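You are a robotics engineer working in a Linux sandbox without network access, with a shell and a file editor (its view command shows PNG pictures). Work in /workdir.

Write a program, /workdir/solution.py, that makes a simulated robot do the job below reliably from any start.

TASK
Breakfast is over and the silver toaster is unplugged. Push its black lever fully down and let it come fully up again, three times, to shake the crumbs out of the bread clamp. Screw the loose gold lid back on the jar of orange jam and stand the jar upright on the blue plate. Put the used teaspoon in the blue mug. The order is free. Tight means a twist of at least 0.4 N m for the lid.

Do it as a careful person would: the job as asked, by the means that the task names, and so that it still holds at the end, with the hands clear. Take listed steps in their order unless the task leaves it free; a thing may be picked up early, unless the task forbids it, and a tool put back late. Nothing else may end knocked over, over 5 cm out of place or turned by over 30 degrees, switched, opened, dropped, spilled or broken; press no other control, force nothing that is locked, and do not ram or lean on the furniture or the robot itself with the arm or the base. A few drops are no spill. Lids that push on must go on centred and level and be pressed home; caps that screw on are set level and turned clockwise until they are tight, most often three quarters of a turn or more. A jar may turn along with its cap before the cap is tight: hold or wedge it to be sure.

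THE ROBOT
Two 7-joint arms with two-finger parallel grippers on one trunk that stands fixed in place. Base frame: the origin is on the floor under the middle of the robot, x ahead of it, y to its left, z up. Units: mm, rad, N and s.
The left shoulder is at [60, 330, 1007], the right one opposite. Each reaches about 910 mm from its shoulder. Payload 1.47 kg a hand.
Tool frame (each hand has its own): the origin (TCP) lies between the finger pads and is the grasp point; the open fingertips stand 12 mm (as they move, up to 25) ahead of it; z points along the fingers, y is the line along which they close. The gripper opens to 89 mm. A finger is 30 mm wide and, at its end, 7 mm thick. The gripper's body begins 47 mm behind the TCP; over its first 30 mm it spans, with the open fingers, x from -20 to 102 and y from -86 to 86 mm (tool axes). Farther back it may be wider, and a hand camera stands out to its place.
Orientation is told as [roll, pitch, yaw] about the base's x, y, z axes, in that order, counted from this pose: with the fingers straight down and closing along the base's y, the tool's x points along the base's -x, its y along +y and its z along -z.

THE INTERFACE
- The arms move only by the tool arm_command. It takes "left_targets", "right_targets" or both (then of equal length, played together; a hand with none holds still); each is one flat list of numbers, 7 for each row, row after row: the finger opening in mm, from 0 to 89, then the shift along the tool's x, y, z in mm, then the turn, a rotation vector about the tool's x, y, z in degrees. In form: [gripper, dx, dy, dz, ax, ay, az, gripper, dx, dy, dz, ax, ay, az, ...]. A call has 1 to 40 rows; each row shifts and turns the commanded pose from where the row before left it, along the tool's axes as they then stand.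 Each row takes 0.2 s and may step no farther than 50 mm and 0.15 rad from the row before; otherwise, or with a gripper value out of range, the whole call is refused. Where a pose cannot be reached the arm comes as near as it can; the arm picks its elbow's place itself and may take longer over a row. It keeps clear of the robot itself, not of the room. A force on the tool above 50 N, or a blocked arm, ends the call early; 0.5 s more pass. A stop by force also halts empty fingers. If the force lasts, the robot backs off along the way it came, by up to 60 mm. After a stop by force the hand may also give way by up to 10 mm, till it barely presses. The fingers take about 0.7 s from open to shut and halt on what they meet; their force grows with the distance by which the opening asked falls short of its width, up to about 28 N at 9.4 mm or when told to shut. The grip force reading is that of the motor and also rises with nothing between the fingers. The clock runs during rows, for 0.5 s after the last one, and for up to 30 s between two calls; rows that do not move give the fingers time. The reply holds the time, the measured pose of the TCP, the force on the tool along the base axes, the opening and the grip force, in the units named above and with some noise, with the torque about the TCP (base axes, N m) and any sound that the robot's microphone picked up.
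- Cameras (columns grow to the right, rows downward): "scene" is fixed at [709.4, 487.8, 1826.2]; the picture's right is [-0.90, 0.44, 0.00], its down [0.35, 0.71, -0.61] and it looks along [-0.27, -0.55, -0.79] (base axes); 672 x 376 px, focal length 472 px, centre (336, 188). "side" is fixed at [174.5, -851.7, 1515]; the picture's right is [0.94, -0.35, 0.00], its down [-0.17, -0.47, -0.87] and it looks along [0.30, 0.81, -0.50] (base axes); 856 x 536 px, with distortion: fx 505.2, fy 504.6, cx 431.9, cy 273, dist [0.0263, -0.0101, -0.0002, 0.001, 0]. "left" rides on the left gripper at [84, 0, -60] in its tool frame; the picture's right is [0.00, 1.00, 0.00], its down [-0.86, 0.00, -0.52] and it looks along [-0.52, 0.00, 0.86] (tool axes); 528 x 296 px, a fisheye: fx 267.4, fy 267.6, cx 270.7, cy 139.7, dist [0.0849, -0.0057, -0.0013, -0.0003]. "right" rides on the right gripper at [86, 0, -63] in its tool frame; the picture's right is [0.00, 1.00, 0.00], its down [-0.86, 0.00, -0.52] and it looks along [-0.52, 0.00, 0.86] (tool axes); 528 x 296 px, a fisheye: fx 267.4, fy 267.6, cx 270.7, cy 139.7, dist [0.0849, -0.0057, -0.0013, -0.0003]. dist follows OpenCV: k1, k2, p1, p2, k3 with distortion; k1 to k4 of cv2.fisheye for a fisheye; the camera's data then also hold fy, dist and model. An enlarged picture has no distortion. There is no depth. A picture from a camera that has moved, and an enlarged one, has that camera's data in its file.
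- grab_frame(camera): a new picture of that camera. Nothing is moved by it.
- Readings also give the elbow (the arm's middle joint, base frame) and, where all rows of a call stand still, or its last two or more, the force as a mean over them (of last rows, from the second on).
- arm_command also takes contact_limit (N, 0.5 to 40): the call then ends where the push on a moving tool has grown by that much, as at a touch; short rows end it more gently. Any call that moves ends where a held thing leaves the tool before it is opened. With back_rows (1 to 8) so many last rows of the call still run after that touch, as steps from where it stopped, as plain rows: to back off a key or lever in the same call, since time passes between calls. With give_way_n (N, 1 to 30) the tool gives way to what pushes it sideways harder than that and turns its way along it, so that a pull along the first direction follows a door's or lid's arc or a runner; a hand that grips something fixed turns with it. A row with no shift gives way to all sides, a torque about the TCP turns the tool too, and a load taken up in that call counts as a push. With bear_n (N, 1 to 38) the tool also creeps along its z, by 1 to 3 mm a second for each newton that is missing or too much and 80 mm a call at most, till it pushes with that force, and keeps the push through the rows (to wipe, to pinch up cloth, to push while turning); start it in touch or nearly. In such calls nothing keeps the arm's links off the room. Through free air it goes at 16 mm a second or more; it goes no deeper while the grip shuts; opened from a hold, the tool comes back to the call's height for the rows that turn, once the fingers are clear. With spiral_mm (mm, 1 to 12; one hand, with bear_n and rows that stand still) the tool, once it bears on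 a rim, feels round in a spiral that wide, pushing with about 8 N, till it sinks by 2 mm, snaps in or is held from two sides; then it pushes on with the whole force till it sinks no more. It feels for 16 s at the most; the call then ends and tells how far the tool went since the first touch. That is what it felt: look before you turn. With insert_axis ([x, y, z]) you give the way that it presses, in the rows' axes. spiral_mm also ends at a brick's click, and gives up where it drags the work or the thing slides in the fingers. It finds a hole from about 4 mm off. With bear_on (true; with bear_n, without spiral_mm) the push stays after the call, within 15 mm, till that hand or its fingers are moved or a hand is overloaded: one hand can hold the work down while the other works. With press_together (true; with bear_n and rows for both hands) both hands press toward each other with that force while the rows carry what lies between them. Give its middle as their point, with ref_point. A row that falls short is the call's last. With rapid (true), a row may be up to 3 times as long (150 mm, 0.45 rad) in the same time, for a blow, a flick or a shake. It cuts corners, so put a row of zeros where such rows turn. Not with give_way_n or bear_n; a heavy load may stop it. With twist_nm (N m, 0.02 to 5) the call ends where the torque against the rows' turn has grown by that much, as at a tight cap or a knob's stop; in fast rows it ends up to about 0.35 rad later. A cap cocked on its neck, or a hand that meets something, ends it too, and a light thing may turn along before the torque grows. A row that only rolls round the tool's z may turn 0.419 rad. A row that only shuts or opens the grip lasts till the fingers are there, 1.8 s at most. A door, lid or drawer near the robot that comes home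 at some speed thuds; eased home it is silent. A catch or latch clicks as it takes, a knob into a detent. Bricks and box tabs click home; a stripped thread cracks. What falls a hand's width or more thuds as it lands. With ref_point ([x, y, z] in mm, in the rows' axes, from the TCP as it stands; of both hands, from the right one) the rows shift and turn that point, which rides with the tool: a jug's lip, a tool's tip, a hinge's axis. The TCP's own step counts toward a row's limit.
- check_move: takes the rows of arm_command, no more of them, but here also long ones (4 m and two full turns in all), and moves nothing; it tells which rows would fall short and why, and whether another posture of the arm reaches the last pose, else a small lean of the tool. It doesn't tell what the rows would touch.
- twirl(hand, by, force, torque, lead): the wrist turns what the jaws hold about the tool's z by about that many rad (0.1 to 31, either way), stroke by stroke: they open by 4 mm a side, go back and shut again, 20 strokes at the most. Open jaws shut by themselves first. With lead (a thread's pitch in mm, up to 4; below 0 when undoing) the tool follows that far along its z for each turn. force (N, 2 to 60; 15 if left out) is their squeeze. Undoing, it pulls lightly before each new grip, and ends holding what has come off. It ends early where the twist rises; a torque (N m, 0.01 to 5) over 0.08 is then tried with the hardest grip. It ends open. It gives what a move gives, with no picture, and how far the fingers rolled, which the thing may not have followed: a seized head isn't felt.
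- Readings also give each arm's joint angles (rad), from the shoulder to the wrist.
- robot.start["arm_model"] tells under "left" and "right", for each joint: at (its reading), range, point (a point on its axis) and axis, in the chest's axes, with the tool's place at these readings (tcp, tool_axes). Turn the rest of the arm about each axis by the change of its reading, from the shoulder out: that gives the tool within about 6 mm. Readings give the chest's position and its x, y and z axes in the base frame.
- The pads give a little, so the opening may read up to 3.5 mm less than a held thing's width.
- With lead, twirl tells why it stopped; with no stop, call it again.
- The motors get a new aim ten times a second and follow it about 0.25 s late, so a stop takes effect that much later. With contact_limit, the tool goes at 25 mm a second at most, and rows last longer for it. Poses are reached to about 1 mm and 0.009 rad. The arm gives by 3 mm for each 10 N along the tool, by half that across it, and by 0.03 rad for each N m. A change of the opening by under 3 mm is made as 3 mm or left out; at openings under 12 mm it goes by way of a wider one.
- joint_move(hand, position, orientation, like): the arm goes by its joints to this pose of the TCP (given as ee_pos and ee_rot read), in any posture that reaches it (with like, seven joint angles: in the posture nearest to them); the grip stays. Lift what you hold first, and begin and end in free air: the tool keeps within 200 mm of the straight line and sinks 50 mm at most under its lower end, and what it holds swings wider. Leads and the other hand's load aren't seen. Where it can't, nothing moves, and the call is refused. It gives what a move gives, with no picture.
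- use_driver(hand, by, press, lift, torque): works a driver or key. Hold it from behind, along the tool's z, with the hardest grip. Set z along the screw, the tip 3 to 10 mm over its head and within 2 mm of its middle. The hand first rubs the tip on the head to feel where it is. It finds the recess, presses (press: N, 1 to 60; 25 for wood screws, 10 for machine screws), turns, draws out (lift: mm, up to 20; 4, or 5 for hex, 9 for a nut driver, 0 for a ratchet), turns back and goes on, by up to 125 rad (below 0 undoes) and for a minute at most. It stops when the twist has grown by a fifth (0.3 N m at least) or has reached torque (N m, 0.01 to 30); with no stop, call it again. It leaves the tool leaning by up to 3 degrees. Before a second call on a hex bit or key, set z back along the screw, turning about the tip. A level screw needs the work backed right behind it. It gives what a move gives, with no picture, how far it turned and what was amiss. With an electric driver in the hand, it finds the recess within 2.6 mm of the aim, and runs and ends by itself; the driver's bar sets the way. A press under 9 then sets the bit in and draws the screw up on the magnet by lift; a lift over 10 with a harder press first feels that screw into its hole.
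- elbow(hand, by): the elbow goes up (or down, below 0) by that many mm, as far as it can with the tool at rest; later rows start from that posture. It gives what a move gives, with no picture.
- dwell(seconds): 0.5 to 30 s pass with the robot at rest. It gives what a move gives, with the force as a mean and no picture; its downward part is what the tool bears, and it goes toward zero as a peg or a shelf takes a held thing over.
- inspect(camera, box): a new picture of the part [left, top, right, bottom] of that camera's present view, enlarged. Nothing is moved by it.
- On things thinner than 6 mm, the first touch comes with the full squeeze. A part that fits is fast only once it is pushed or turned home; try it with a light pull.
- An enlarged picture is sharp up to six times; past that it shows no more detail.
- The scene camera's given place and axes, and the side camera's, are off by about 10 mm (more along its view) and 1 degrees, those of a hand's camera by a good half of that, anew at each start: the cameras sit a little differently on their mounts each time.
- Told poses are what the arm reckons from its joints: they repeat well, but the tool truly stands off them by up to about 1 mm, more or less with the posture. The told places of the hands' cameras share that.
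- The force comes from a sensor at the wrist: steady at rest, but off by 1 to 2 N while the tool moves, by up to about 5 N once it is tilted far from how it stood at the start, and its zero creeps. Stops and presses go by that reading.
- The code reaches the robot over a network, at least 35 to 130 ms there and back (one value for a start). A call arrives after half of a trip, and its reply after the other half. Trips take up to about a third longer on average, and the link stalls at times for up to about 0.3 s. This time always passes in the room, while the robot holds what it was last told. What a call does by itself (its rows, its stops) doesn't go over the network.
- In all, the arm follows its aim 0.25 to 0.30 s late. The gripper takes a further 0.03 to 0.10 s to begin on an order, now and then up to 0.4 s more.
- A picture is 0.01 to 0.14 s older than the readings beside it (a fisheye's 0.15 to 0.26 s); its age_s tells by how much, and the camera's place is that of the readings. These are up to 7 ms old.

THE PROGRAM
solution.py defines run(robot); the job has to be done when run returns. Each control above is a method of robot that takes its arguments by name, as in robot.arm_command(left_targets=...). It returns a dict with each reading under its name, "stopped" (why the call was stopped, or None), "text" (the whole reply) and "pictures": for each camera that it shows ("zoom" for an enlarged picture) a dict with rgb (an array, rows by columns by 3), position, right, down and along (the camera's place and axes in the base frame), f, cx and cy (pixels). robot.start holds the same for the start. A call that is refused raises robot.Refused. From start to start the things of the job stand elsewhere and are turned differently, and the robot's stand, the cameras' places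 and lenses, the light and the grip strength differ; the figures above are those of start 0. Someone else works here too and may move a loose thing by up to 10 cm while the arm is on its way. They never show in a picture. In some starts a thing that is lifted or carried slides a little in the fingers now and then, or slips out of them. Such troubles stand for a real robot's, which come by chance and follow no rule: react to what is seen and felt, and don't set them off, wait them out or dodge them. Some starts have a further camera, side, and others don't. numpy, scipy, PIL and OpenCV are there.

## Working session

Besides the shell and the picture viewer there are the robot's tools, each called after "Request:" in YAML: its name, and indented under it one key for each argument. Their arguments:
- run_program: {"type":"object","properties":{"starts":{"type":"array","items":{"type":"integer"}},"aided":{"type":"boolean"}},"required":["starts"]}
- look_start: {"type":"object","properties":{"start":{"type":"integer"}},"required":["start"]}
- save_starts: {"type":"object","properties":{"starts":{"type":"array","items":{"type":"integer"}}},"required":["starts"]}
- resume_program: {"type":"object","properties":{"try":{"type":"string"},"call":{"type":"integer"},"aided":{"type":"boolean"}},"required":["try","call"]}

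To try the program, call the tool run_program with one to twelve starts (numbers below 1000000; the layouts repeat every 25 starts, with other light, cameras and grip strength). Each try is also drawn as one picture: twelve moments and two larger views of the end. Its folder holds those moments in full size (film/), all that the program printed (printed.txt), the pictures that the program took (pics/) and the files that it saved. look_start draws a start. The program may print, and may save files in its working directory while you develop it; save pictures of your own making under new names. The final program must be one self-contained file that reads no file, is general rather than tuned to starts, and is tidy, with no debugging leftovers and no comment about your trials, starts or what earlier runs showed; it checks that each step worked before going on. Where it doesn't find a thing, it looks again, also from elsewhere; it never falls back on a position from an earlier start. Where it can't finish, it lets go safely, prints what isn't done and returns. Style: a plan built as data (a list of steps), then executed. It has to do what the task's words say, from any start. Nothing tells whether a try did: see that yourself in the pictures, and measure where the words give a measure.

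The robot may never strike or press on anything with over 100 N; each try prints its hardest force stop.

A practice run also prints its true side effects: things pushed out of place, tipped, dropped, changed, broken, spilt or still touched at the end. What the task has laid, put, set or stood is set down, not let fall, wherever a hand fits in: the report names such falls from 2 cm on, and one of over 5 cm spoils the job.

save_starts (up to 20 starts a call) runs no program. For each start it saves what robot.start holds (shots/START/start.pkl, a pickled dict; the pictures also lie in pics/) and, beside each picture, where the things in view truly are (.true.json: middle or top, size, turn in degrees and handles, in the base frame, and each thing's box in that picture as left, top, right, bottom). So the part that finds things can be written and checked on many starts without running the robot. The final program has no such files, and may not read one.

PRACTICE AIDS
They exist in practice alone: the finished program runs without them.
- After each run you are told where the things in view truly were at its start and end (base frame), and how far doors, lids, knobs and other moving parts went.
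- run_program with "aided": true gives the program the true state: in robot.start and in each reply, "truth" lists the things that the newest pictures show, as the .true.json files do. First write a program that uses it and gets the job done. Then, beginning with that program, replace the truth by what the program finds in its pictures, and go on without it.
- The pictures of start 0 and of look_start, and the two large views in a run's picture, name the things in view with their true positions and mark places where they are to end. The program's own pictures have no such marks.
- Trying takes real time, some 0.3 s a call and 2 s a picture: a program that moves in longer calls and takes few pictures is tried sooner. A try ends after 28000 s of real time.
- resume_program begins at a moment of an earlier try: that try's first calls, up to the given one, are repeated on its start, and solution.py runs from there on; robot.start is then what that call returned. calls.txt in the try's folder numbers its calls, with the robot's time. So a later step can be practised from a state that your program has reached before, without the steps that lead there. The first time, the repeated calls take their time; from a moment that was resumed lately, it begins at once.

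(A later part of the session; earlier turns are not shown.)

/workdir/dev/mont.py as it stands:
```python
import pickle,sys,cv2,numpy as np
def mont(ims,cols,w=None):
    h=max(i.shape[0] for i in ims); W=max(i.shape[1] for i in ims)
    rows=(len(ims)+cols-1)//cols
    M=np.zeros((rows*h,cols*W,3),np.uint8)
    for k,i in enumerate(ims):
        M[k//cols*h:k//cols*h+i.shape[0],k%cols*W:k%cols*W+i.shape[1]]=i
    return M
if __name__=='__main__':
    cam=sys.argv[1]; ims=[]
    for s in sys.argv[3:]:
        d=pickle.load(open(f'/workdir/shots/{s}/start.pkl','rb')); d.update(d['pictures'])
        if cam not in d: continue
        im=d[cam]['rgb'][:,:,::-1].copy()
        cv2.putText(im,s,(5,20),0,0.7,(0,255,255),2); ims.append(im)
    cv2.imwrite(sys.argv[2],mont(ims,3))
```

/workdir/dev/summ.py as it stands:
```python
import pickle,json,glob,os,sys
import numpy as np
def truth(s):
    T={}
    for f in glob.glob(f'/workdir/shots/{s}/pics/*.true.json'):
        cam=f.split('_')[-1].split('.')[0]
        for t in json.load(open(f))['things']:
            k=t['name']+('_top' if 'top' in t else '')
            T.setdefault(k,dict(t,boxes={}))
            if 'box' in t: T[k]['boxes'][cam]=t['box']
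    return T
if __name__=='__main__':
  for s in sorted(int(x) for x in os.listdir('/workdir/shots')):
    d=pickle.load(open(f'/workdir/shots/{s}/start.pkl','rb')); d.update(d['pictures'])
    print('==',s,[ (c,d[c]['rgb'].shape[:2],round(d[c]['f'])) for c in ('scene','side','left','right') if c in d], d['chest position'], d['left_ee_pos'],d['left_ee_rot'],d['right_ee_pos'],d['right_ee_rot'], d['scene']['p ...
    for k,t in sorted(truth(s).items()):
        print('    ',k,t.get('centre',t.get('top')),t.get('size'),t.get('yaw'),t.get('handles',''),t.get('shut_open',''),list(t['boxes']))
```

```bash
cd /workdir && ls -la . src dev runs && cat src/a_base.py src/b_arm.py
```

```text
.:
total 48
drwxr-xr-x  8 agent agent  4096 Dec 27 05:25 .
drwxr-xr-x 22 root  root   4096 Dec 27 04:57 ..
drwxr-xr-x  2 agent agent  4096 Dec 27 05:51 dev
drwxr-xr-x  2 agent agent  4096 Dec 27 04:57 pics
drwxr-xr-x 21 agent agent  4096 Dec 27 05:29 runs
drwxr-xr-x 27 agent agent  4096 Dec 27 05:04 shots
-rw-r--r--  1 agent agent 12424 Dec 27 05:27 solution.py
drwxr-xr-x  2 agent agent  4096 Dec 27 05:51 src
drwxr-xr-x  3 agent agent  4096 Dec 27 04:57 start0

dev:
total 7120
drwxr-xr-x 2 agent agent    4096 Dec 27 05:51 .
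drwxr-xr-x 8 agent agent    4096 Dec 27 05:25 ..
-rw-r--r-- 1 agent agent    1037 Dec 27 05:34 data.py
-rw-r--r-- 1 agent agent    1521 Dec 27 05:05 e1.py
-rw-r--r-- 1 agent agent    1164 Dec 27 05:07 e2.py
-rw-r--r-- 1 agent agent    1603 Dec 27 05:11 e3.py
-rw-r--r-- 1 agent agent    1307 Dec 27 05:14 e4.py
-rw-r--r-- 1 agent agent    2094 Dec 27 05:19 e5.py
-rw-r--r-- 1 agent agent    1448 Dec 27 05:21 e6.py
-rw-r--r-- 1 agent agent    3244 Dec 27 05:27 e7.py
-rw-r--r-- 1 agent agent    1414 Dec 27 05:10 hold.py
-rw-r--r-- 1 agent agent    1364 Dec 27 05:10 kin.py
-rw-r--r-- 1 agent agent    3557 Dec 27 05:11 lib0.py
-rwxr-xr-x 1 agent agent      88 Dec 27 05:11 log.sh
-rw-r--r-- 1 agent agent  232867 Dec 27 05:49 m.png
-rw-r--r-- 1 agent agent 3410616 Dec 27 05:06 m1.png
-rw-r--r-- 1 agent agent 3517655 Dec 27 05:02 m2.png
-rw-r--r-- 1 agent agent     427 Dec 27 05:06 mm.py
-rw-r--r-- 1 agent agent     678 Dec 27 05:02 mont.py
-rw-r--r-- 1 agent agent     939 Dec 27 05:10 ov.py
-rw-r--r-- 1 agent agent     945 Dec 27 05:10 rect.py
-rw-r--r-- 1 agent agent     552 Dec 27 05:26 show.py
-rw-r--r-- 1 agent agent    1017 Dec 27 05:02 summ.py
-rw-r--r-- 1 agent agent     393 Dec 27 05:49 t_bare.py
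-rw-r--r-- 1 agent agent     301 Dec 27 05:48 t_cal.py
-rw-r--r-- 1 agent agent     505 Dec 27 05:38 t_lv.py
-rw-r--r-- 1 agent agent     900 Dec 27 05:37 t_lv0.py
-rw-r--r-- 1 agent agent    1554 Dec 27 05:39 t_lv1.py
-rw-r--r-- 1 agent agent    2345 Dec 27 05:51 t_plan.py
-rw-r--r-- 1 agent agent    1717 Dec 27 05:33 t_prof.py
-rw-r--r-- 1 agent agent    1054 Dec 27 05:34 t_round.py
-rw-r--r-- 1 agent agent     735 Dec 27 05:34 t_sp0.py
-rw-r--r-- 1 agent agent    1365 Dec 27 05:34 t_sp1.py
-rw-r--r-- 1 agent agent     827 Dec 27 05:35 t_sp2.py

runs:
total 84
drwxr-xr-x 21 agent agent 4096 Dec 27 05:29 .
drwxr-xr-x  8 agent agent 4096 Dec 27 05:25 ..
drwxr-xr-x  4 agent agent 4096 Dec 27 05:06 003_start0
drwxr-xr-x  4 agent agent 4096 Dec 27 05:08 004_start0
drwxr-xr-x  4 agent agent 4096 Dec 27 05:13 005_start0
drwxr-xr-x  4 agent agent 4096 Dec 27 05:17 006_start0
drwxr-xr-x  4 agent agent 4096 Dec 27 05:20 007_start0
drwxr-xr-x  4 agent agent 4096 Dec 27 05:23 008_start0
drwxr-xr-x  4 agent agent 4096 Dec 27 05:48 009_start3
drwxr-xr-x  4 agent agent 4096 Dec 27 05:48 010_start0
drwxr-xr-x  4 agent agent 4096 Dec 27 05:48 010_start1
drwxr-xr-x  4 agent agent 4096 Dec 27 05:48 010_start2
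drwxr-xr-x  4 agent agent 4096 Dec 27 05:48 010_start29
drwxr-xr-x  4 agent agent 4096 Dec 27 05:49 010_start30
drwxr-xr-x  4 agent agent 4096 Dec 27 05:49 010_start31
drwxr-xr-x  4 agent agent 4096 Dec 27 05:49 010_start32
drwxr-xr-x  4 agent agent 4096 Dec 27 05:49 010_start33
drwxr-xr-x  4 agent agent 4096 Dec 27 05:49 010_start34
drwxr-xr-x  4 agent agent 4096 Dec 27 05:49 010_start35
drwxr-xr-x  4 agent agent 4096 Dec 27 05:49 010_start36
drwxr-xr-x  4 agent agent 4096 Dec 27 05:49 010_start37

src:
total 60
drwxr-xr-x 2 agent agent  4096 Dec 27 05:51 .
drwxr-xr-x 8 agent agent  4096 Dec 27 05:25 ..
-rw-r--r-- 1 agent agent  2783 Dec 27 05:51 a_base.py
-rw-r--r-- 1 agent agent  7747 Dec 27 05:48 b_arm.py
-rw-r--r-- 1 agent agent  5573 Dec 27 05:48 c_view.py
-rw-r--r-- 1 agent agent  5192 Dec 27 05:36 d_round.py
-rw-r--r-- 1 agent agent  4817 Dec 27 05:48 e_outline.py
-rw-r--r-- 1 agent agent 12393 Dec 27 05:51 f_plan.py
import functools
import itertools
from dataclasses import dataclass, field, replace

import cv2
import numpy as np
from scipy import ndimage, optimize
from scipy.spatial import cKDTree
from scipy.spatial.transform import Rotation

UP = np.array([0.0, 0.0, 1.0])
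TOOL_AT_ZERO = np.diag([-1.0, 1.0, -1.0])
OPEN, SHUT = 89.0, 0.0


class Failed(Exception):
    """A step did not work this time."""


# ---------------------------------------------------------------- geometry

def heading(degrees):
    return np.array([np.cos(np.radians(degrees)), np.sin(np.radians(degrees)), 0.0])


def bearing(vector):
    return np.degrees(np.arctan2(vector[1], vector[0]))


def wrap(degrees):
    return (degrees + 180) % 360 - 180


def at(xy, z):
    return np.array([xy[0], xy[1], z], float)


def gap(a, b):
    """Distance between two points, seen from above."""
    return np.hypot(a[0] - b[0], a[1] - b[1])


def turn(vector):
    return Rotation.from_rotvec(vector).as_matrix()


def turn_between(a, b):
    """Rotation vector, in a's axes, that takes the orientation a to b."""
    return Rotation.from_matrix(a.T @ b).as_rotvec()


def pointing(azimuth, down=90.0, roll=0.0):
    """Tool axes with the fingers toward an azimuth, `down` degrees under the horizon.

    Unrolled, the camera is on top; with the fingers straight down it is toward the azimuth.
    """
    z = heading(azimuth) * np.cos(np.radians(down)) - UP * np.sin(np.radians(down))
    y = heading(azimuth - 90)
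    return np.c_[np.cross(y, z), y, z] @ turn(UP * np.radians(roll))


def fingertip(opening):
    """How far the fingertips stand ahead of the TCP; the fingers swing on 55 mm links."""
    return np.sqrt(55.0 ** 2 - (opening / 2 - 9.0) ** 2) - 30.0


def between(start, end, shares):
    """Poses at these shares of the straight way between two poses."""
    spin = turn_between(start[1], end[1])
    return [(start[0] + s * (end[0] - start[0]), start[1] @ turn(s * spin)) for s in shares]


def even_shares(start, end, step, angle):
    """Shares that cut the way between two poses into even pieces of at most so many mm and rad."""
    spin = np.linalg.norm(turn_between(start[1], end[1]))
    count = int(np.ceil(max(np.linalg.norm(end[0] - start[0]) / step, spin / angle, 1e-3)))
    return np.arange(1, count + 1) / count


def way_through(poses, step, angle):
    """Closely spaced poses on the straight ways through the given ones, without the first."""
    return [pose for start, end in itertools.pairwise(poses)
            for pose in between(start, end, even_shares(start, end, step, angle))]


def shifted(pose, shift):
    return pose[0] + shift, pose[1]


def backed(pose, distance):
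    """The pose drawn back along the fingers."""
    return pose[0] - distance * pose[1][:, 2], pose[1]


# ---------------------------------------------------------------- the arms

class Chain:
    """Kinematics of one arm, from the model that the robot gives."""

    def __init__(self, start, name):
        model = start["arm_model"][name]
        chest, origin = np.array(start["chest axes"]).T, np.array(start["chest position"])
        self.zero = np.array(model["at"])
        self.low, self.high = np.array(model["range"]).T
        self.points = np.array(model["point"]) @ chest.T + origin
        self.axes = np.array(model["axis"]) @ chest.T
        self.axes /= np.linalg.norm(self.axes, axis=1)[:, None]
        self.tcp = chest @ model["tcp"] + origin
        self.tool = Rotation.from_matrix(chest @ np.array(model["tool_axes"]).T).as_matrix()
        self.shoulder = self.points[0]
        self.side = np.sign(self.shoulder[1])

    def forward(self, joints):
        """TCP, tool axes, and each joint's point and axis."""
        rot, shift = np.eye(3), np.zeros(3)
        points, axes = np.empty((7, 3)), np.empty((7, 3))
        for i, step in enumerate(turn(self.axes * (joints - self.zero)[:, None])):
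            points[i], axes[i] = rot @ self.points[i] + shift, rot @ self.axes[i]
            rot = rot @ step
            shift = points[i] - rot @ self.points[i]
        return rot @ self.tcp + shift, rot @ self.tool, points, axes

    def solve(self, pose, joints, rounds=40):
        """Joint angles for a pose, reached from the given ones; None if there are none."""
        for _ in range(rounds):
            pos, rot, points, axes = self.forward(joints)
            error = np.r_[(pose[0] - pos) / 500, rot @ turn_between(rot, pose[1])]
            if np.abs(error).max() < 2e-3:
                return joints
            jac = np.r_[np.cross(axes, pos - points).T / 500, axes.T]
            step = jac.T @ np.linalg.solve(jac @ jac.T + 3e-4 * np.eye(6), error)
            step *= min(1.0, 0.5 / np.abs(step).max())
            joints = np.clip(joints + step, self.low + 0.08, self.high - 0.08)
        return None

    def postures(self, pose):
        """Elbow-up postures for a pose, with the wrist swung to either side or not at all."""
        base, found = -self.side * np.radians(bearing(pose[0] - self.shoulder)), []
        for swing, roll in itertools.product((0.0, 1.6, -1.6), (0.0, 2.2, -2.2)):
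            joints = self.solve(pose, np.array([base, 0.2, 0.0, 1.6, swing, 1.2, roll]))
            if joints is None or max(abs(joints[0] - base), abs(joints[2])) > 1.2 or not 0.25 < joints[5] < 2.7:
                continue
            if all(np.abs(joints - other).max() > 0.4 for other in found):
                found.append(joints)
                yield joints

    def trace(self, joints, poses):
        """The postures met on straight ways through these poses; None if the arm can't follow."""
        passed = [joints]
        for pose in way_through(poses, 35, 0.2):
            joints = self.solve(pose, passed[-1], 8)
            if joints is None or np.abs(joints - passed[-1]).max() > 0.6 or joints[5] < 0.2:
                return None
            passed.append(joints)
        return passed

    def stretch(self, pose):
        """How far the hand's root is from the shoulder; the arm is straight at about 725."""
        return np.linalg.norm(backed(pose, 269)[0] - self.shoulder)

    def drawn_in(self, pose, z):
        """The pose at another height, as much nearer to the shoulder as an easy reach asks."""
        pose, inward = (at(pose[0], z), pose[1]), heading(bearing(self.shoulder - pose[0]))
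        while self.stretch(pose) > 680 and gap(pose[0], self.shoulder) > 250:
            pose = shifted(pose, 10 * inward)
        return pose

    def link_balls(self, joints):
        """Balls (x, y, z, radius) that cover the wrist, the forearm and the elbow."""
        pos, rot, points, axes = self.forward(joints)
        wrist, outward = points[5], axes[5] * self.side
        back = axes[4] * np.sign(axes[4] @ (points[3] - wrist))
        centres = [pos - 250 * rot[:, 2], wrist - 25 * outward, wrist + 62 * outward,
                   wrist + 68 * outward + 70 * back, wrist + 30 * outward + 150 * back,
                   wrist + 220 * back, points[3]]
        return np.c_[centres, [45, 48, 48, 40, 45, 48, 60]]


class Arm:
    """One arm with its gripper: readings, and moves to poses in the base frame.

    While the hand carries something, `trail` lists the poses passed since it was picked up.
    """

    def __init__(self, robot, readings, name):
        self.robot, self.readings, self.name = robot, readings, name
        self.chain = Chain(robot.start, name)
        self.aim = self.pose
        self.opening = min(OPEN, self.width)
        self.trail = []

    def read(self, key):
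        return np.array(self.readings[f"{self.name}_{key}"], float)

    @property
    def pose(self):
        return self.read("ee_pos"), Rotation.from_euler("xyz", self.read("ee_rot")).as_matrix() @ TOOL_AT_ZERO

    @property
    def pos(self):
        return self.read("ee_pos")

    @property
    def joints(self):
        return self.read("joint angles")

    @property
    def width(self):
        return float(self.read("width"))

    def play(self, poses, **options):
        """Send one row for each pose. Returns why the arm was stopped, or None."""
        for first in range(0, len(poses), 40):
            rows = []
            for pos, rot in poses[first:first + 40]:
                rows += [self.opening, *(self.aim[1].T @ (pos - self.aim[0])),
                         *np.degrees(turn_between(self.aim[1], rot))]
                self.aim = pos, rot
            reply = self.robot.arm_command(**{f"{self.name}_targets": [float(x) for x in rows]}, **options)
            self.readings.update(reply)
            if reply["stopped"] or "bear_n" in options:
                self.aim = self.pose
            if reply["stopped"]:
                return reply["stopped"]
        return None

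    def move(self, *poses, step=45.0):
        """Go straight through free air from pose to pose, with soft starts and ends."""
        for pose in poses:
            if self.trail:
                self.trail.append(self.aim)
            shares = even_shares(self.aim, pose, step / 1.6, 0.09)
            stopped = self.play(between(self.aim, pose, (1 - np.cos(np.pi * shares)) / 2))
            if stopped:
                raise Failed(f"the {self.name} arm was stopped: {stopped}")
            if np.linalg.norm(self.pos - pose[0]) > 8:
                self.aim = self.pose
                raise Failed(f"the {self.name} arm fell short")

    def feel(self, pose, force, step=4.0):
        """Go slowly toward a pose. True if something was touched on the way."""
        return bool(self.play(way_through([self.aim, pose], step, 0.1), contact_limit=force))

    def rest(self, rows=2, **options):
        return self.play([self.aim] * rows, **options)

    def grip(self, opening):
        self.opening = float(opening)
        self.rest(1)
        return self.width

    def swing(self, pose, joints):
        """Go by the joints to a pose, in the given posture."""
        angles = Rotation.from_matrix(pose[1] @ TOOL_AT_ZERO).as_euler("xyz")
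        try:
            reply = self.robot.joint_move(hand=self.name, position=[float(x) for x in pose[0]],
                                          orientation=angles.tolist(), like=joints.tolist())
        except self.robot.Refused as refusal:
            raise Failed(f"the {self.name} arm can't get there: {refusal}")
        self.readings.update(reply)
        self.aim = self.pose if reply["stopped"] else pose
        if reply["stopped"]:
            raise Failed(f"the {self.name} arm was stopped: {reply['stopped']}")
```

```bash
cd /workdir && cat src/f_plan.py && cat dev/t_plan.py && cat dev/data.py
```

```text
# ---------------------------------------------------------------- the counter as it is known

@dataclass
class Kitchen:
    """The counter's height, where it is bare, and where each thing stands (the lever: its top)."""
    level: float = None
    bare: cKDTree = None
    places: dict = field(default_factory=dict)
    handle_bearing: float = 0.0
    bowl_bearing: float = 0.0

    def __getitem__(self, name):
        if name not in self.places:
            raise Failed(f"the {name} was not found")
        return self.places[name]

    def is_bare(self, spot, radius):
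        probes = np.concatenate([spot + share * radius * CIRCLE[::4] for share in (0.2, 0.6, 1.0)])
        return self.bare.query(probes[:, :2])[0].max() < 20

    def bare_spots(self, radius):
        grid = itertools.product(range(380, 660, 20), range(-240, 260, 20))
        return [spot for spot in (at(xy, self.level) for xy in grid) if self.is_bare(spot, radius)]

    def blocks(self, name):
        """Upright rounded blocks (x, y, half length, half width, corner radius, top) that cover a thing."""
        x, y, z = foot = self[name]
        if name == "lever":
            return [(x + 150, y, 100, 55, 38, z + 30), (x + 4, y, 8, 38, 8, z + 4)]
        if name == "spoon":
            return [(*(foot + along * heading(self.bowl_bearing))[:2], 0, 0, 15, z + 14) for along in range(-55, 56, 22)]
        blocks = [(x, y, 0, 0, ROUND[name].radius + 1, z + ROUND[name].height)]
        if name == "mug":
            blocks += [(*(foot + reach * heading(self.handle_bearing))[:2], 0, 0, 12, z + 90) for reach in (48, 66)]
            if "spoon" not in self.places:
                blocks.append((x, y, 0, 0, 55, z + 130))
        return blocks

    def room(self, balls, meets=()):
        """The least distance between balls (x, y, z, radius) and the things, other than those to be met."""
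        if (balls[:, 2] - balls[:, 3]).min() < self.level - 4:
            return -np.inf
        room = np.inf
        for block in np.array([block for name in self.places if name not in meets for block in self.blocks(name)]):
            aside = np.linalg.norm(np.maximum(np.abs(balls[:, :2] - block[:2]) - block[2:4], 0), axis=1) - block[4]
            distances = np.hypot(np.maximum(aside, 0), np.maximum(balls[:, 2] - block[5], 0))
            room = min(room, (distances - balls[:, 3]).min())
        return room


# ---------------------------------------------------------------- choosing ways for the hands

SAFE_HEIGHT = 275.0
JAR_GRIP, LID_GRIP, HOLDER_GRIP = 80.0, 22.5, 56.0
LID_SEAT, PLATE_FLOOR, MUG_FLOOR = 94.5, 6.0, 7.0
STROKE = 80.0


@functools.cache
def hand_balls(opening):
    """Balls that cover the gripper and its camera, in tool axes."""
    half, links = opening / 2, 62 + 24 * opening / OPEN
    boxes = (((-15, 15), (half, half + 9), (-15, fingertip(opening))),
             ((-18, 18), (half, half + 28), (-47, -15)),
             ((-26, 26), (0, links), (-95, -47)),
             ((45, 102), (0, 22), (-95, -47)),
             ((-50, 45), (0, 45), (-200, -75)))
    points = np.array([point for box in boxes for point in itertools.product(
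        *(np.linspace(low, high, int((high - low) / 30) + 2) for low, high in box))])
    return np.c_[np.r_[points, points * [1, -1, 1]], np.zeros(2 * len(points))]


def laden(opening, grasp, points, radius=0.0):
    """Balls that cover the hand and the points that it takes hold of at this pose."""
    return np.r_[hand_balls(opening), np.c_[(np.array(points) - grasp[0]) @ grasp[1], np.full(len(points), radius)]]


@dataclass
class Leg:
    """Part of a route: the poses to pass, what rides on the tool, and the things that it may touch."""
    poses: list
    balls: np.ndarray
    meets: tuple = ()


@dataclass
class Route:
    """Legs for one arm. It swings to `entry`, in the posture `joints`, and goes straight from there on."""
    arm: Arm
    cost: float
    legs: list
    entry: tuple = None
    joints: np.ndarray = None


def hand_room(kitchen, route):
    room, last = np.inf, route.entry
    for leg in route.legs:
        centres = np.concatenate([pos + leg.balls[:, :3] @ rot.T for pos, rot in way_through([last, *leg.poses], 35, 0.35)])
        radii = np.resize(leg.balls[:, 3], len(centres))
        room, last = min(room, kitchen.room(np.c_[centres, radii], leg.meets)), leg.poses[-1]
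    return room


def choose(kitchen, routes):
    """The cheapest route that keeps clear of things and that its arm can follow; None if there is none."""
    rated = []
    for route in routes:
        chain, poses = route.arm.chain, [pose for leg in route.legs for pose in leg.poses]
        stretch = max(chain.stretch(pose) for pose in poses)
        if stretch > 718:
            continue
        route.entry = chain.drawn_in(poses[0], max(poses[0][0][2], kitchen.level + SAFE_HEIGHT))
        room = hand_room(kitchen, route)
        if room > 6:
            rated.append((route.cost + 2 * max(0, 30 - room) + max(0, stretch - 685), route, poses))
    for _, route, poses in sorted(rated, key=lambda rating: rating[0])[:60]:
        chain = route.arm.chain
        for route.joints in chain.postures(route.entry):
            passed = chain.trace(route.joints, [route.entry, *poses])
            if passed and kitchen.room(np.concatenate([chain.link_balls(joints) for joints in passed])) > 5:
                return route
    return None


def hover_over(arm, pose):
    hover = backed(pose, 110)
    return arm.chain.drawn_in(hover, hover[0][2])


def outward(arm, point):
    return bearing(point - arm.chain.shoulder)


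def feeling_routes(kitchen, arms):
    """Shut fingertips straight down to a bare spot."""
    spots = sorted(kitchen.bare_spots(45), key=lambda spot: gap(spot, (500, 0)))
    for arm, spot in itertools.product(arms, spots[:40]):
        touch = spot + UP * fingertip(SHUT), pointing(outward(arm, spot))
        yield Route(arm, gap(spot, (500, 0)) / 10, [Leg([backed(touch, 30), touch], hand_balls(SHUT))])


def jar_routes(kitchen, arms, target):
    """Legs: to the jar's shoulder, with it low across to the target, and away."""
    jar, meets = kitchen["jar"], ("jar", "lid", "plate") if target[2] > kitchen.level else ("jar",)
    body = np.concatenate([jar + 36 * CIRCLE[::4] + z * UP for z in (0, 50, 100)])
    for arm, down, swing, lift in itertools.product(arms, (90, 70, 55, 40), range(-120, 121, 30), (40, 125)):
        if down < 90 and abs(swing) > 60:
            continue
        grasp, release = ((foot + JAR_GRIP * UP, pointing(outward(arm, foot) + swing, down)) for foot in (jar, target))
        height = kitchen.level + JAR_GRIP + lift
        across = [(at(pos, height), rot) for pos, rot in (grasp, release)]
        yield Route(arm, (90 - down) / 3 + abs(swing) / 10 + lift, [
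            Leg([backed(grasp, 110), grasp], hand_balls(OPEN), meets),
            Leg([*across, release], laden(72, grasp, body), meets),
            Leg([backed(release, 110)], hand_balls(OPEN), meets)])


def holder_routes(kitchen, arm):
    """The hand comes in nearly level and takes the jar by its belly."""
    jar = kitchen["jar"]
    for swing in range(15, 56, 10):
        azimuth = outward(arm, jar) - arm.chain.side * swing
        grasp = jar + HOLDER_GRIP * UP - 6 * heading(azimuth), pointing(azimuth, 5)
        hover = shifted(backed(grasp, 100), 25 * UP)
        yield Route(arm, abs(swing - 28), [Leg([hover, backed(grasp, 55), grasp], hand_balls(OPEN), ("jar", "lid"))])


def lid_routes(kitchen, arm, holding):
    """Legs: to the lid, with it to where the camera sees the jar's rim, and through a stroke on the jar.

    The strokes keep fingers and camera away from the other hand, which points along the bearing `holding`.
    """
    lid, jar, first = kitchen["lid"], kitchen["jar"], holding + STROKE / 2 + 5
    seat = jar + (LID_SEAT + LID_GRIP) * UP
    beside = seat + 32 * UP + 60 * heading(first), pointing(first)
    strokes = [(seat + 20 * UP, pointing(first)), (seat, pointing(first)), (seat, pointing(first - STROKE))]
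    on_jar = lid[2] > kitchen.level + 50
    for swing in (0,) if on_jar else range(-120, 121, 30):
        grasp = lid + LID_GRIP * UP, pointing(first + swing)
        risen = arm.chain.drawn_in(grasp, beside[0][2])
        yield Route(arm, abs(swing) / 10, [
            Leg([hover_over(arm, grasp), grasp], hand_balls(OPEN), ("lid", "jar") if on_jar else ("lid",)),
            Leg([risen, beside], laden(61, grasp, lid + 31 * CIRCLE[::4]), ("lid", "jar") if on_jar else ("lid",)),
            Leg(strokes, hand_balls(72), ("lid", "jar"))])


def screwing_routes(kitchen, arms):
    """Routes for one hand to hold the jar where it stands and for the other to screw; None if there are none."""
    for holder, screwer in (arms, arms[::-1]):
        if gap(kitchen["jar"], screwer.chain.shoulder) > 620:
            continue
        for candidate in sorted(holder_routes(kitchen, holder), key=lambda route: route.cost):
            if hold := choose(kitchen, [candidate]):
                holding = bearing(hold.legs[0].poses[-1][1][:, 2])
                if screw := choose(kitchen, lid_routes(kitchen, screwer, holding)):
                    return hold, screw
    return None


def route_to_work_spot(kitchen, arms):
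    """A route that takes the jar to a near spot where both hands can work on it."""
    def badness(spot):
        reach = sorted(gap(spot, arm.chain.shoulder) for arm in arms)
        return gap(spot, kitchen["jar"]) + 3 * max(0, reach[1] - 580)

    for spot in sorted(kitchen.bare_spots(50), key=badness):
        if kitchen.room(np.array([[*spot + 5 * UP, 0]]), ("jar",)) < 95:
            continue
        if screwing_routes(replace(kitchen, places={**kitchen.places, "jar": spot}), arms):
            if route := choose(kitchen, jar_routes(kitchen, arms, spot)):
                return route
    return None


def lever_routes(kitchen, arms):
    """Legs: from where the camera sees the lever to just over it, and down its whole travel."""
    knob = kitchen["lever"]
    for arm, roll, azimuth, down in itertools.product(arms, (90, -90), (0, 15, -15), (45, 55, 38)):
        rot = pointing(azimuth, down, roll)
        touch = knob + (1 + 7 * np.sin(np.radians(down)) - 5) * heading(0) + 7 * np.cos(np.radians(down)) * UP
        touch = backed((touch, rot), fingertip(SHUT))
        over = shifted(touch, 18 * UP)
        yield Route(arm, abs(azimuth) + abs(down - 45) + gap(knob, arm.chain.shoulder) / 20, [
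            Leg([backed(over, 150), backed(over, 40)], hand_balls(SHUT)),
            Leg([over, touch, shifted(touch, -LEVER_TRAVEL * UP)], hand_balls(SHUT), ("lever",))])


def spoon_routes(kitchen, arms):
    """Legs: to the spoon's handle; up, round and bowl down to beside the mug; in; and away."""
    spoon, mug, along = kitchen["spoon"], kitchen["mug"], heading(kitchen.bowl_bearing)
    body = [spoon + distance * along + 8 * UP for distance in (-65, 35, 60)]
    for arm, tilt, skew, swing in itertools.product(arms, (15, 8, 0, -8), (0, 10, -10), (45, -45, 65, -65)):
        camera = outward(arm, spoon) + wrap(kitchen.bowl_bearing + 180 + skew - outward(arm, spoon))
        lowest = spoon - 20 * along + 15 * abs(np.sin(np.radians(tilt))) * UP
        grasp = backed((lowest, pointing(camera, 90 + tilt)), fingertip(22))
        bowl_end = grasp[1].T @ (spoon + 70 * along + 8 * UP - grasp[0])

        azimuth = outward(arm, mug) + swing
        hanging = pointing(azimuth, 27 + tilt)
        over, inside = ((mug + ahead * heading(azimuth) + z * UP - hanging @ bowl_end, hanging)
                        for ahead, z in ((4, ROUND["mug"].height + 22), (-18, MUG_FLOOR)))
        beside = shifted(over, -70 * heading(azimuth))

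        height = kitchen.level + 170
        middle = arm.chain.drawn_in(((spoon + mug) / 2, pointing(0)), height + 60)[0]
        round_about = [(at(middle, height), pointing(angle, 90 + tilt)) for angle in np.linspace(camera, azimuth, 4)]
        yield Route(arm, 2 * (15 - tilt) + 2 * abs(skew) + abs(swing) / 5 + abs(camera - azimuth) / 30, [
            Leg([hover_over(arm, grasp), grasp], hand_balls(50), ("spoon",)),
            Leg([shifted(grasp, 20 * UP), arm.chain.drawn_in(grasp, height), *round_about, beside],
                laden(8, grasp, body, 8), ("spoon",)),
            Leg([over, inside, backed(inside, 110)], hand_balls(22), ("spoon", "mug"))])
from data import *
from summ import truth
g=src(*'abcdef'); globals().update(g)
def setup(s,rng=None):
    st=pickle.load(open(f'/workdir/shots/{s}/start.pkl','rb')); T=truth(s); rb=NS(start=st); arms=[Arm(rb,st,h) for h in('left','right')]
    P={}
    for n,k in dict(lid='lid',jar='apricot jam jar',mug='mug blue_top',plate='side plate_top',spoon='teaspoon').items(): P[n]=at(ctr(T[k]),915)
    P['lever']=at(T['toaster lever']['handles'][0],1077)
    K=Kitchen(915.,None,P,T['mug blue_top']['yaw'],T['teaspoon']['yaw']); edge=P['lid'][0]-120; K.edge=edge
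    if rng is not None:
        n=['lid','jar','mug','spoon','plate'][rng.integers(5)]; old=P[n]
        for _ in range(200):
            P[n]=old+heading(rng.uniform(0,360))*rng.uniform(50,100); B=np.array(K.blocks(n))
            if (B[:,0]-B[:,4]).min()>edge and K.room(np.c_[B[:,:2],np.full(len(B),915+5.),np.zeros(len(B))],(n,))>B[:,4].max()+15: break
        else: P[n]=old
        K.moved=n
    pts=np.array([(x,y) for x in np.arange(edge+5,900,10) for y in np.arange(-600,500,10.)]); keep=[K.room(np.array([[*p,920,0]]))>0 and gap(p,P['lever']+[-28,195,0])>100 for p in pts[abs(pts[:,1])<330]]
    K.bare=cKDTree(pts[abs(pts[:,1])<330][keep]); return K,arms
def d(r):
    if r is None: return 'NONE!!!'
    R=r.legs[0].poses[-1][1]; return f"{r.arm.name[0]} c{r.cost:.0f} dn{np.degrees(np.arcsin(-R[2,2])):.0f} rm{hand_room(K,r):.0f}"
if __name__=='__main__':
  seed=int(sys.argv[1]); 
  for s in range(25):
    K,arms=setup(s,np.random.default_rng(seed*100+s) if seed else None); t=time.time(); o=f'{s:2d} '+getattr(K,'moved','')+f" jar{K['jar'][:2].astype(int)} "
    o+='feel '+('ok' if choose(K,feeling_routes(K,arms)) else 'NONE!!!')
    if not screwing_routes(K,arms):
        r=route_to_work_spot(K,arms); o+=' | move '+d(r)
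        if r: K.places['jar']=at(r.legs[1].poses[-1][0],915); o+=str(K['jar'][:2].astype(int))
    h=screwing_routes(K,arms); o+=' | hold '+(d(h[0])+' / '+d(h[1]) if h else 'NONE!!!')
    K.places['lid']=K['jar']+[0,0,95]; tgt=K['plate']+[0,0,6]; o+=' | serve '+d(choose(K,jar_routes(K,arms,tgt)))
    K.places['jar']=tgt; K.places['lid']=tgt+[0,0,95]
    o+=' | lever '+d(choose(K,lever_routes(K,arms)))+' | spoon '+d(choose(K,spoon_routes(K,arms)))
    if not seed or 'NONE' in o or len(sys.argv)>2: print(o,f'{time.time()-t:.0f}s',flush=True)
import sys,pickle,glob,os,time,numpy as np,cv2
sys.path.insert(0,'/workdir/dev')
from mont import mont
np.set_printoptions(suppress=True,precision=2,linewidth=200)
def src(*parts):
    g={'__name__':'__main__'}
    for f in sorted(glob.glob('/workdir/src/*.py')):
        if os.path.basename(f)[0] in parts: exec(compile(open(f).read(),f,'exec'),g)
    return g
RUNS=sorted(glob.glob('/workdir/runs/009_*')+glob.glob('/workdir/runs/010_*'))
def shots(r): 
    d=pickle.load(open(r+'/shots.pkl','rb')); return {s['hand'][0]+s['name']:s for s in d['shots']},d['start']
def views(g,r,fix=False):
    S,st=shots(r); m,z=pickle.load(open(r+'/cal.pkl','rb')); V={}
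    for k,s in S.items():
        if k.endswith('_raw'): continue
        v=mk(g,s); v.mount(m[s['hand']]); v.shot=s; v.name=k; V[k]=v
    T=list(S.values())[-1]['truth']
    return V,z,T
def ctr(t): return np.array(t.get('centre',t.get('top')))

from types import SimpleNamespace as NS
def mk(g,s): return g['View'](s['pic'],NS(name=s['hand'],pose=s['pose'],width=s['width']))
```

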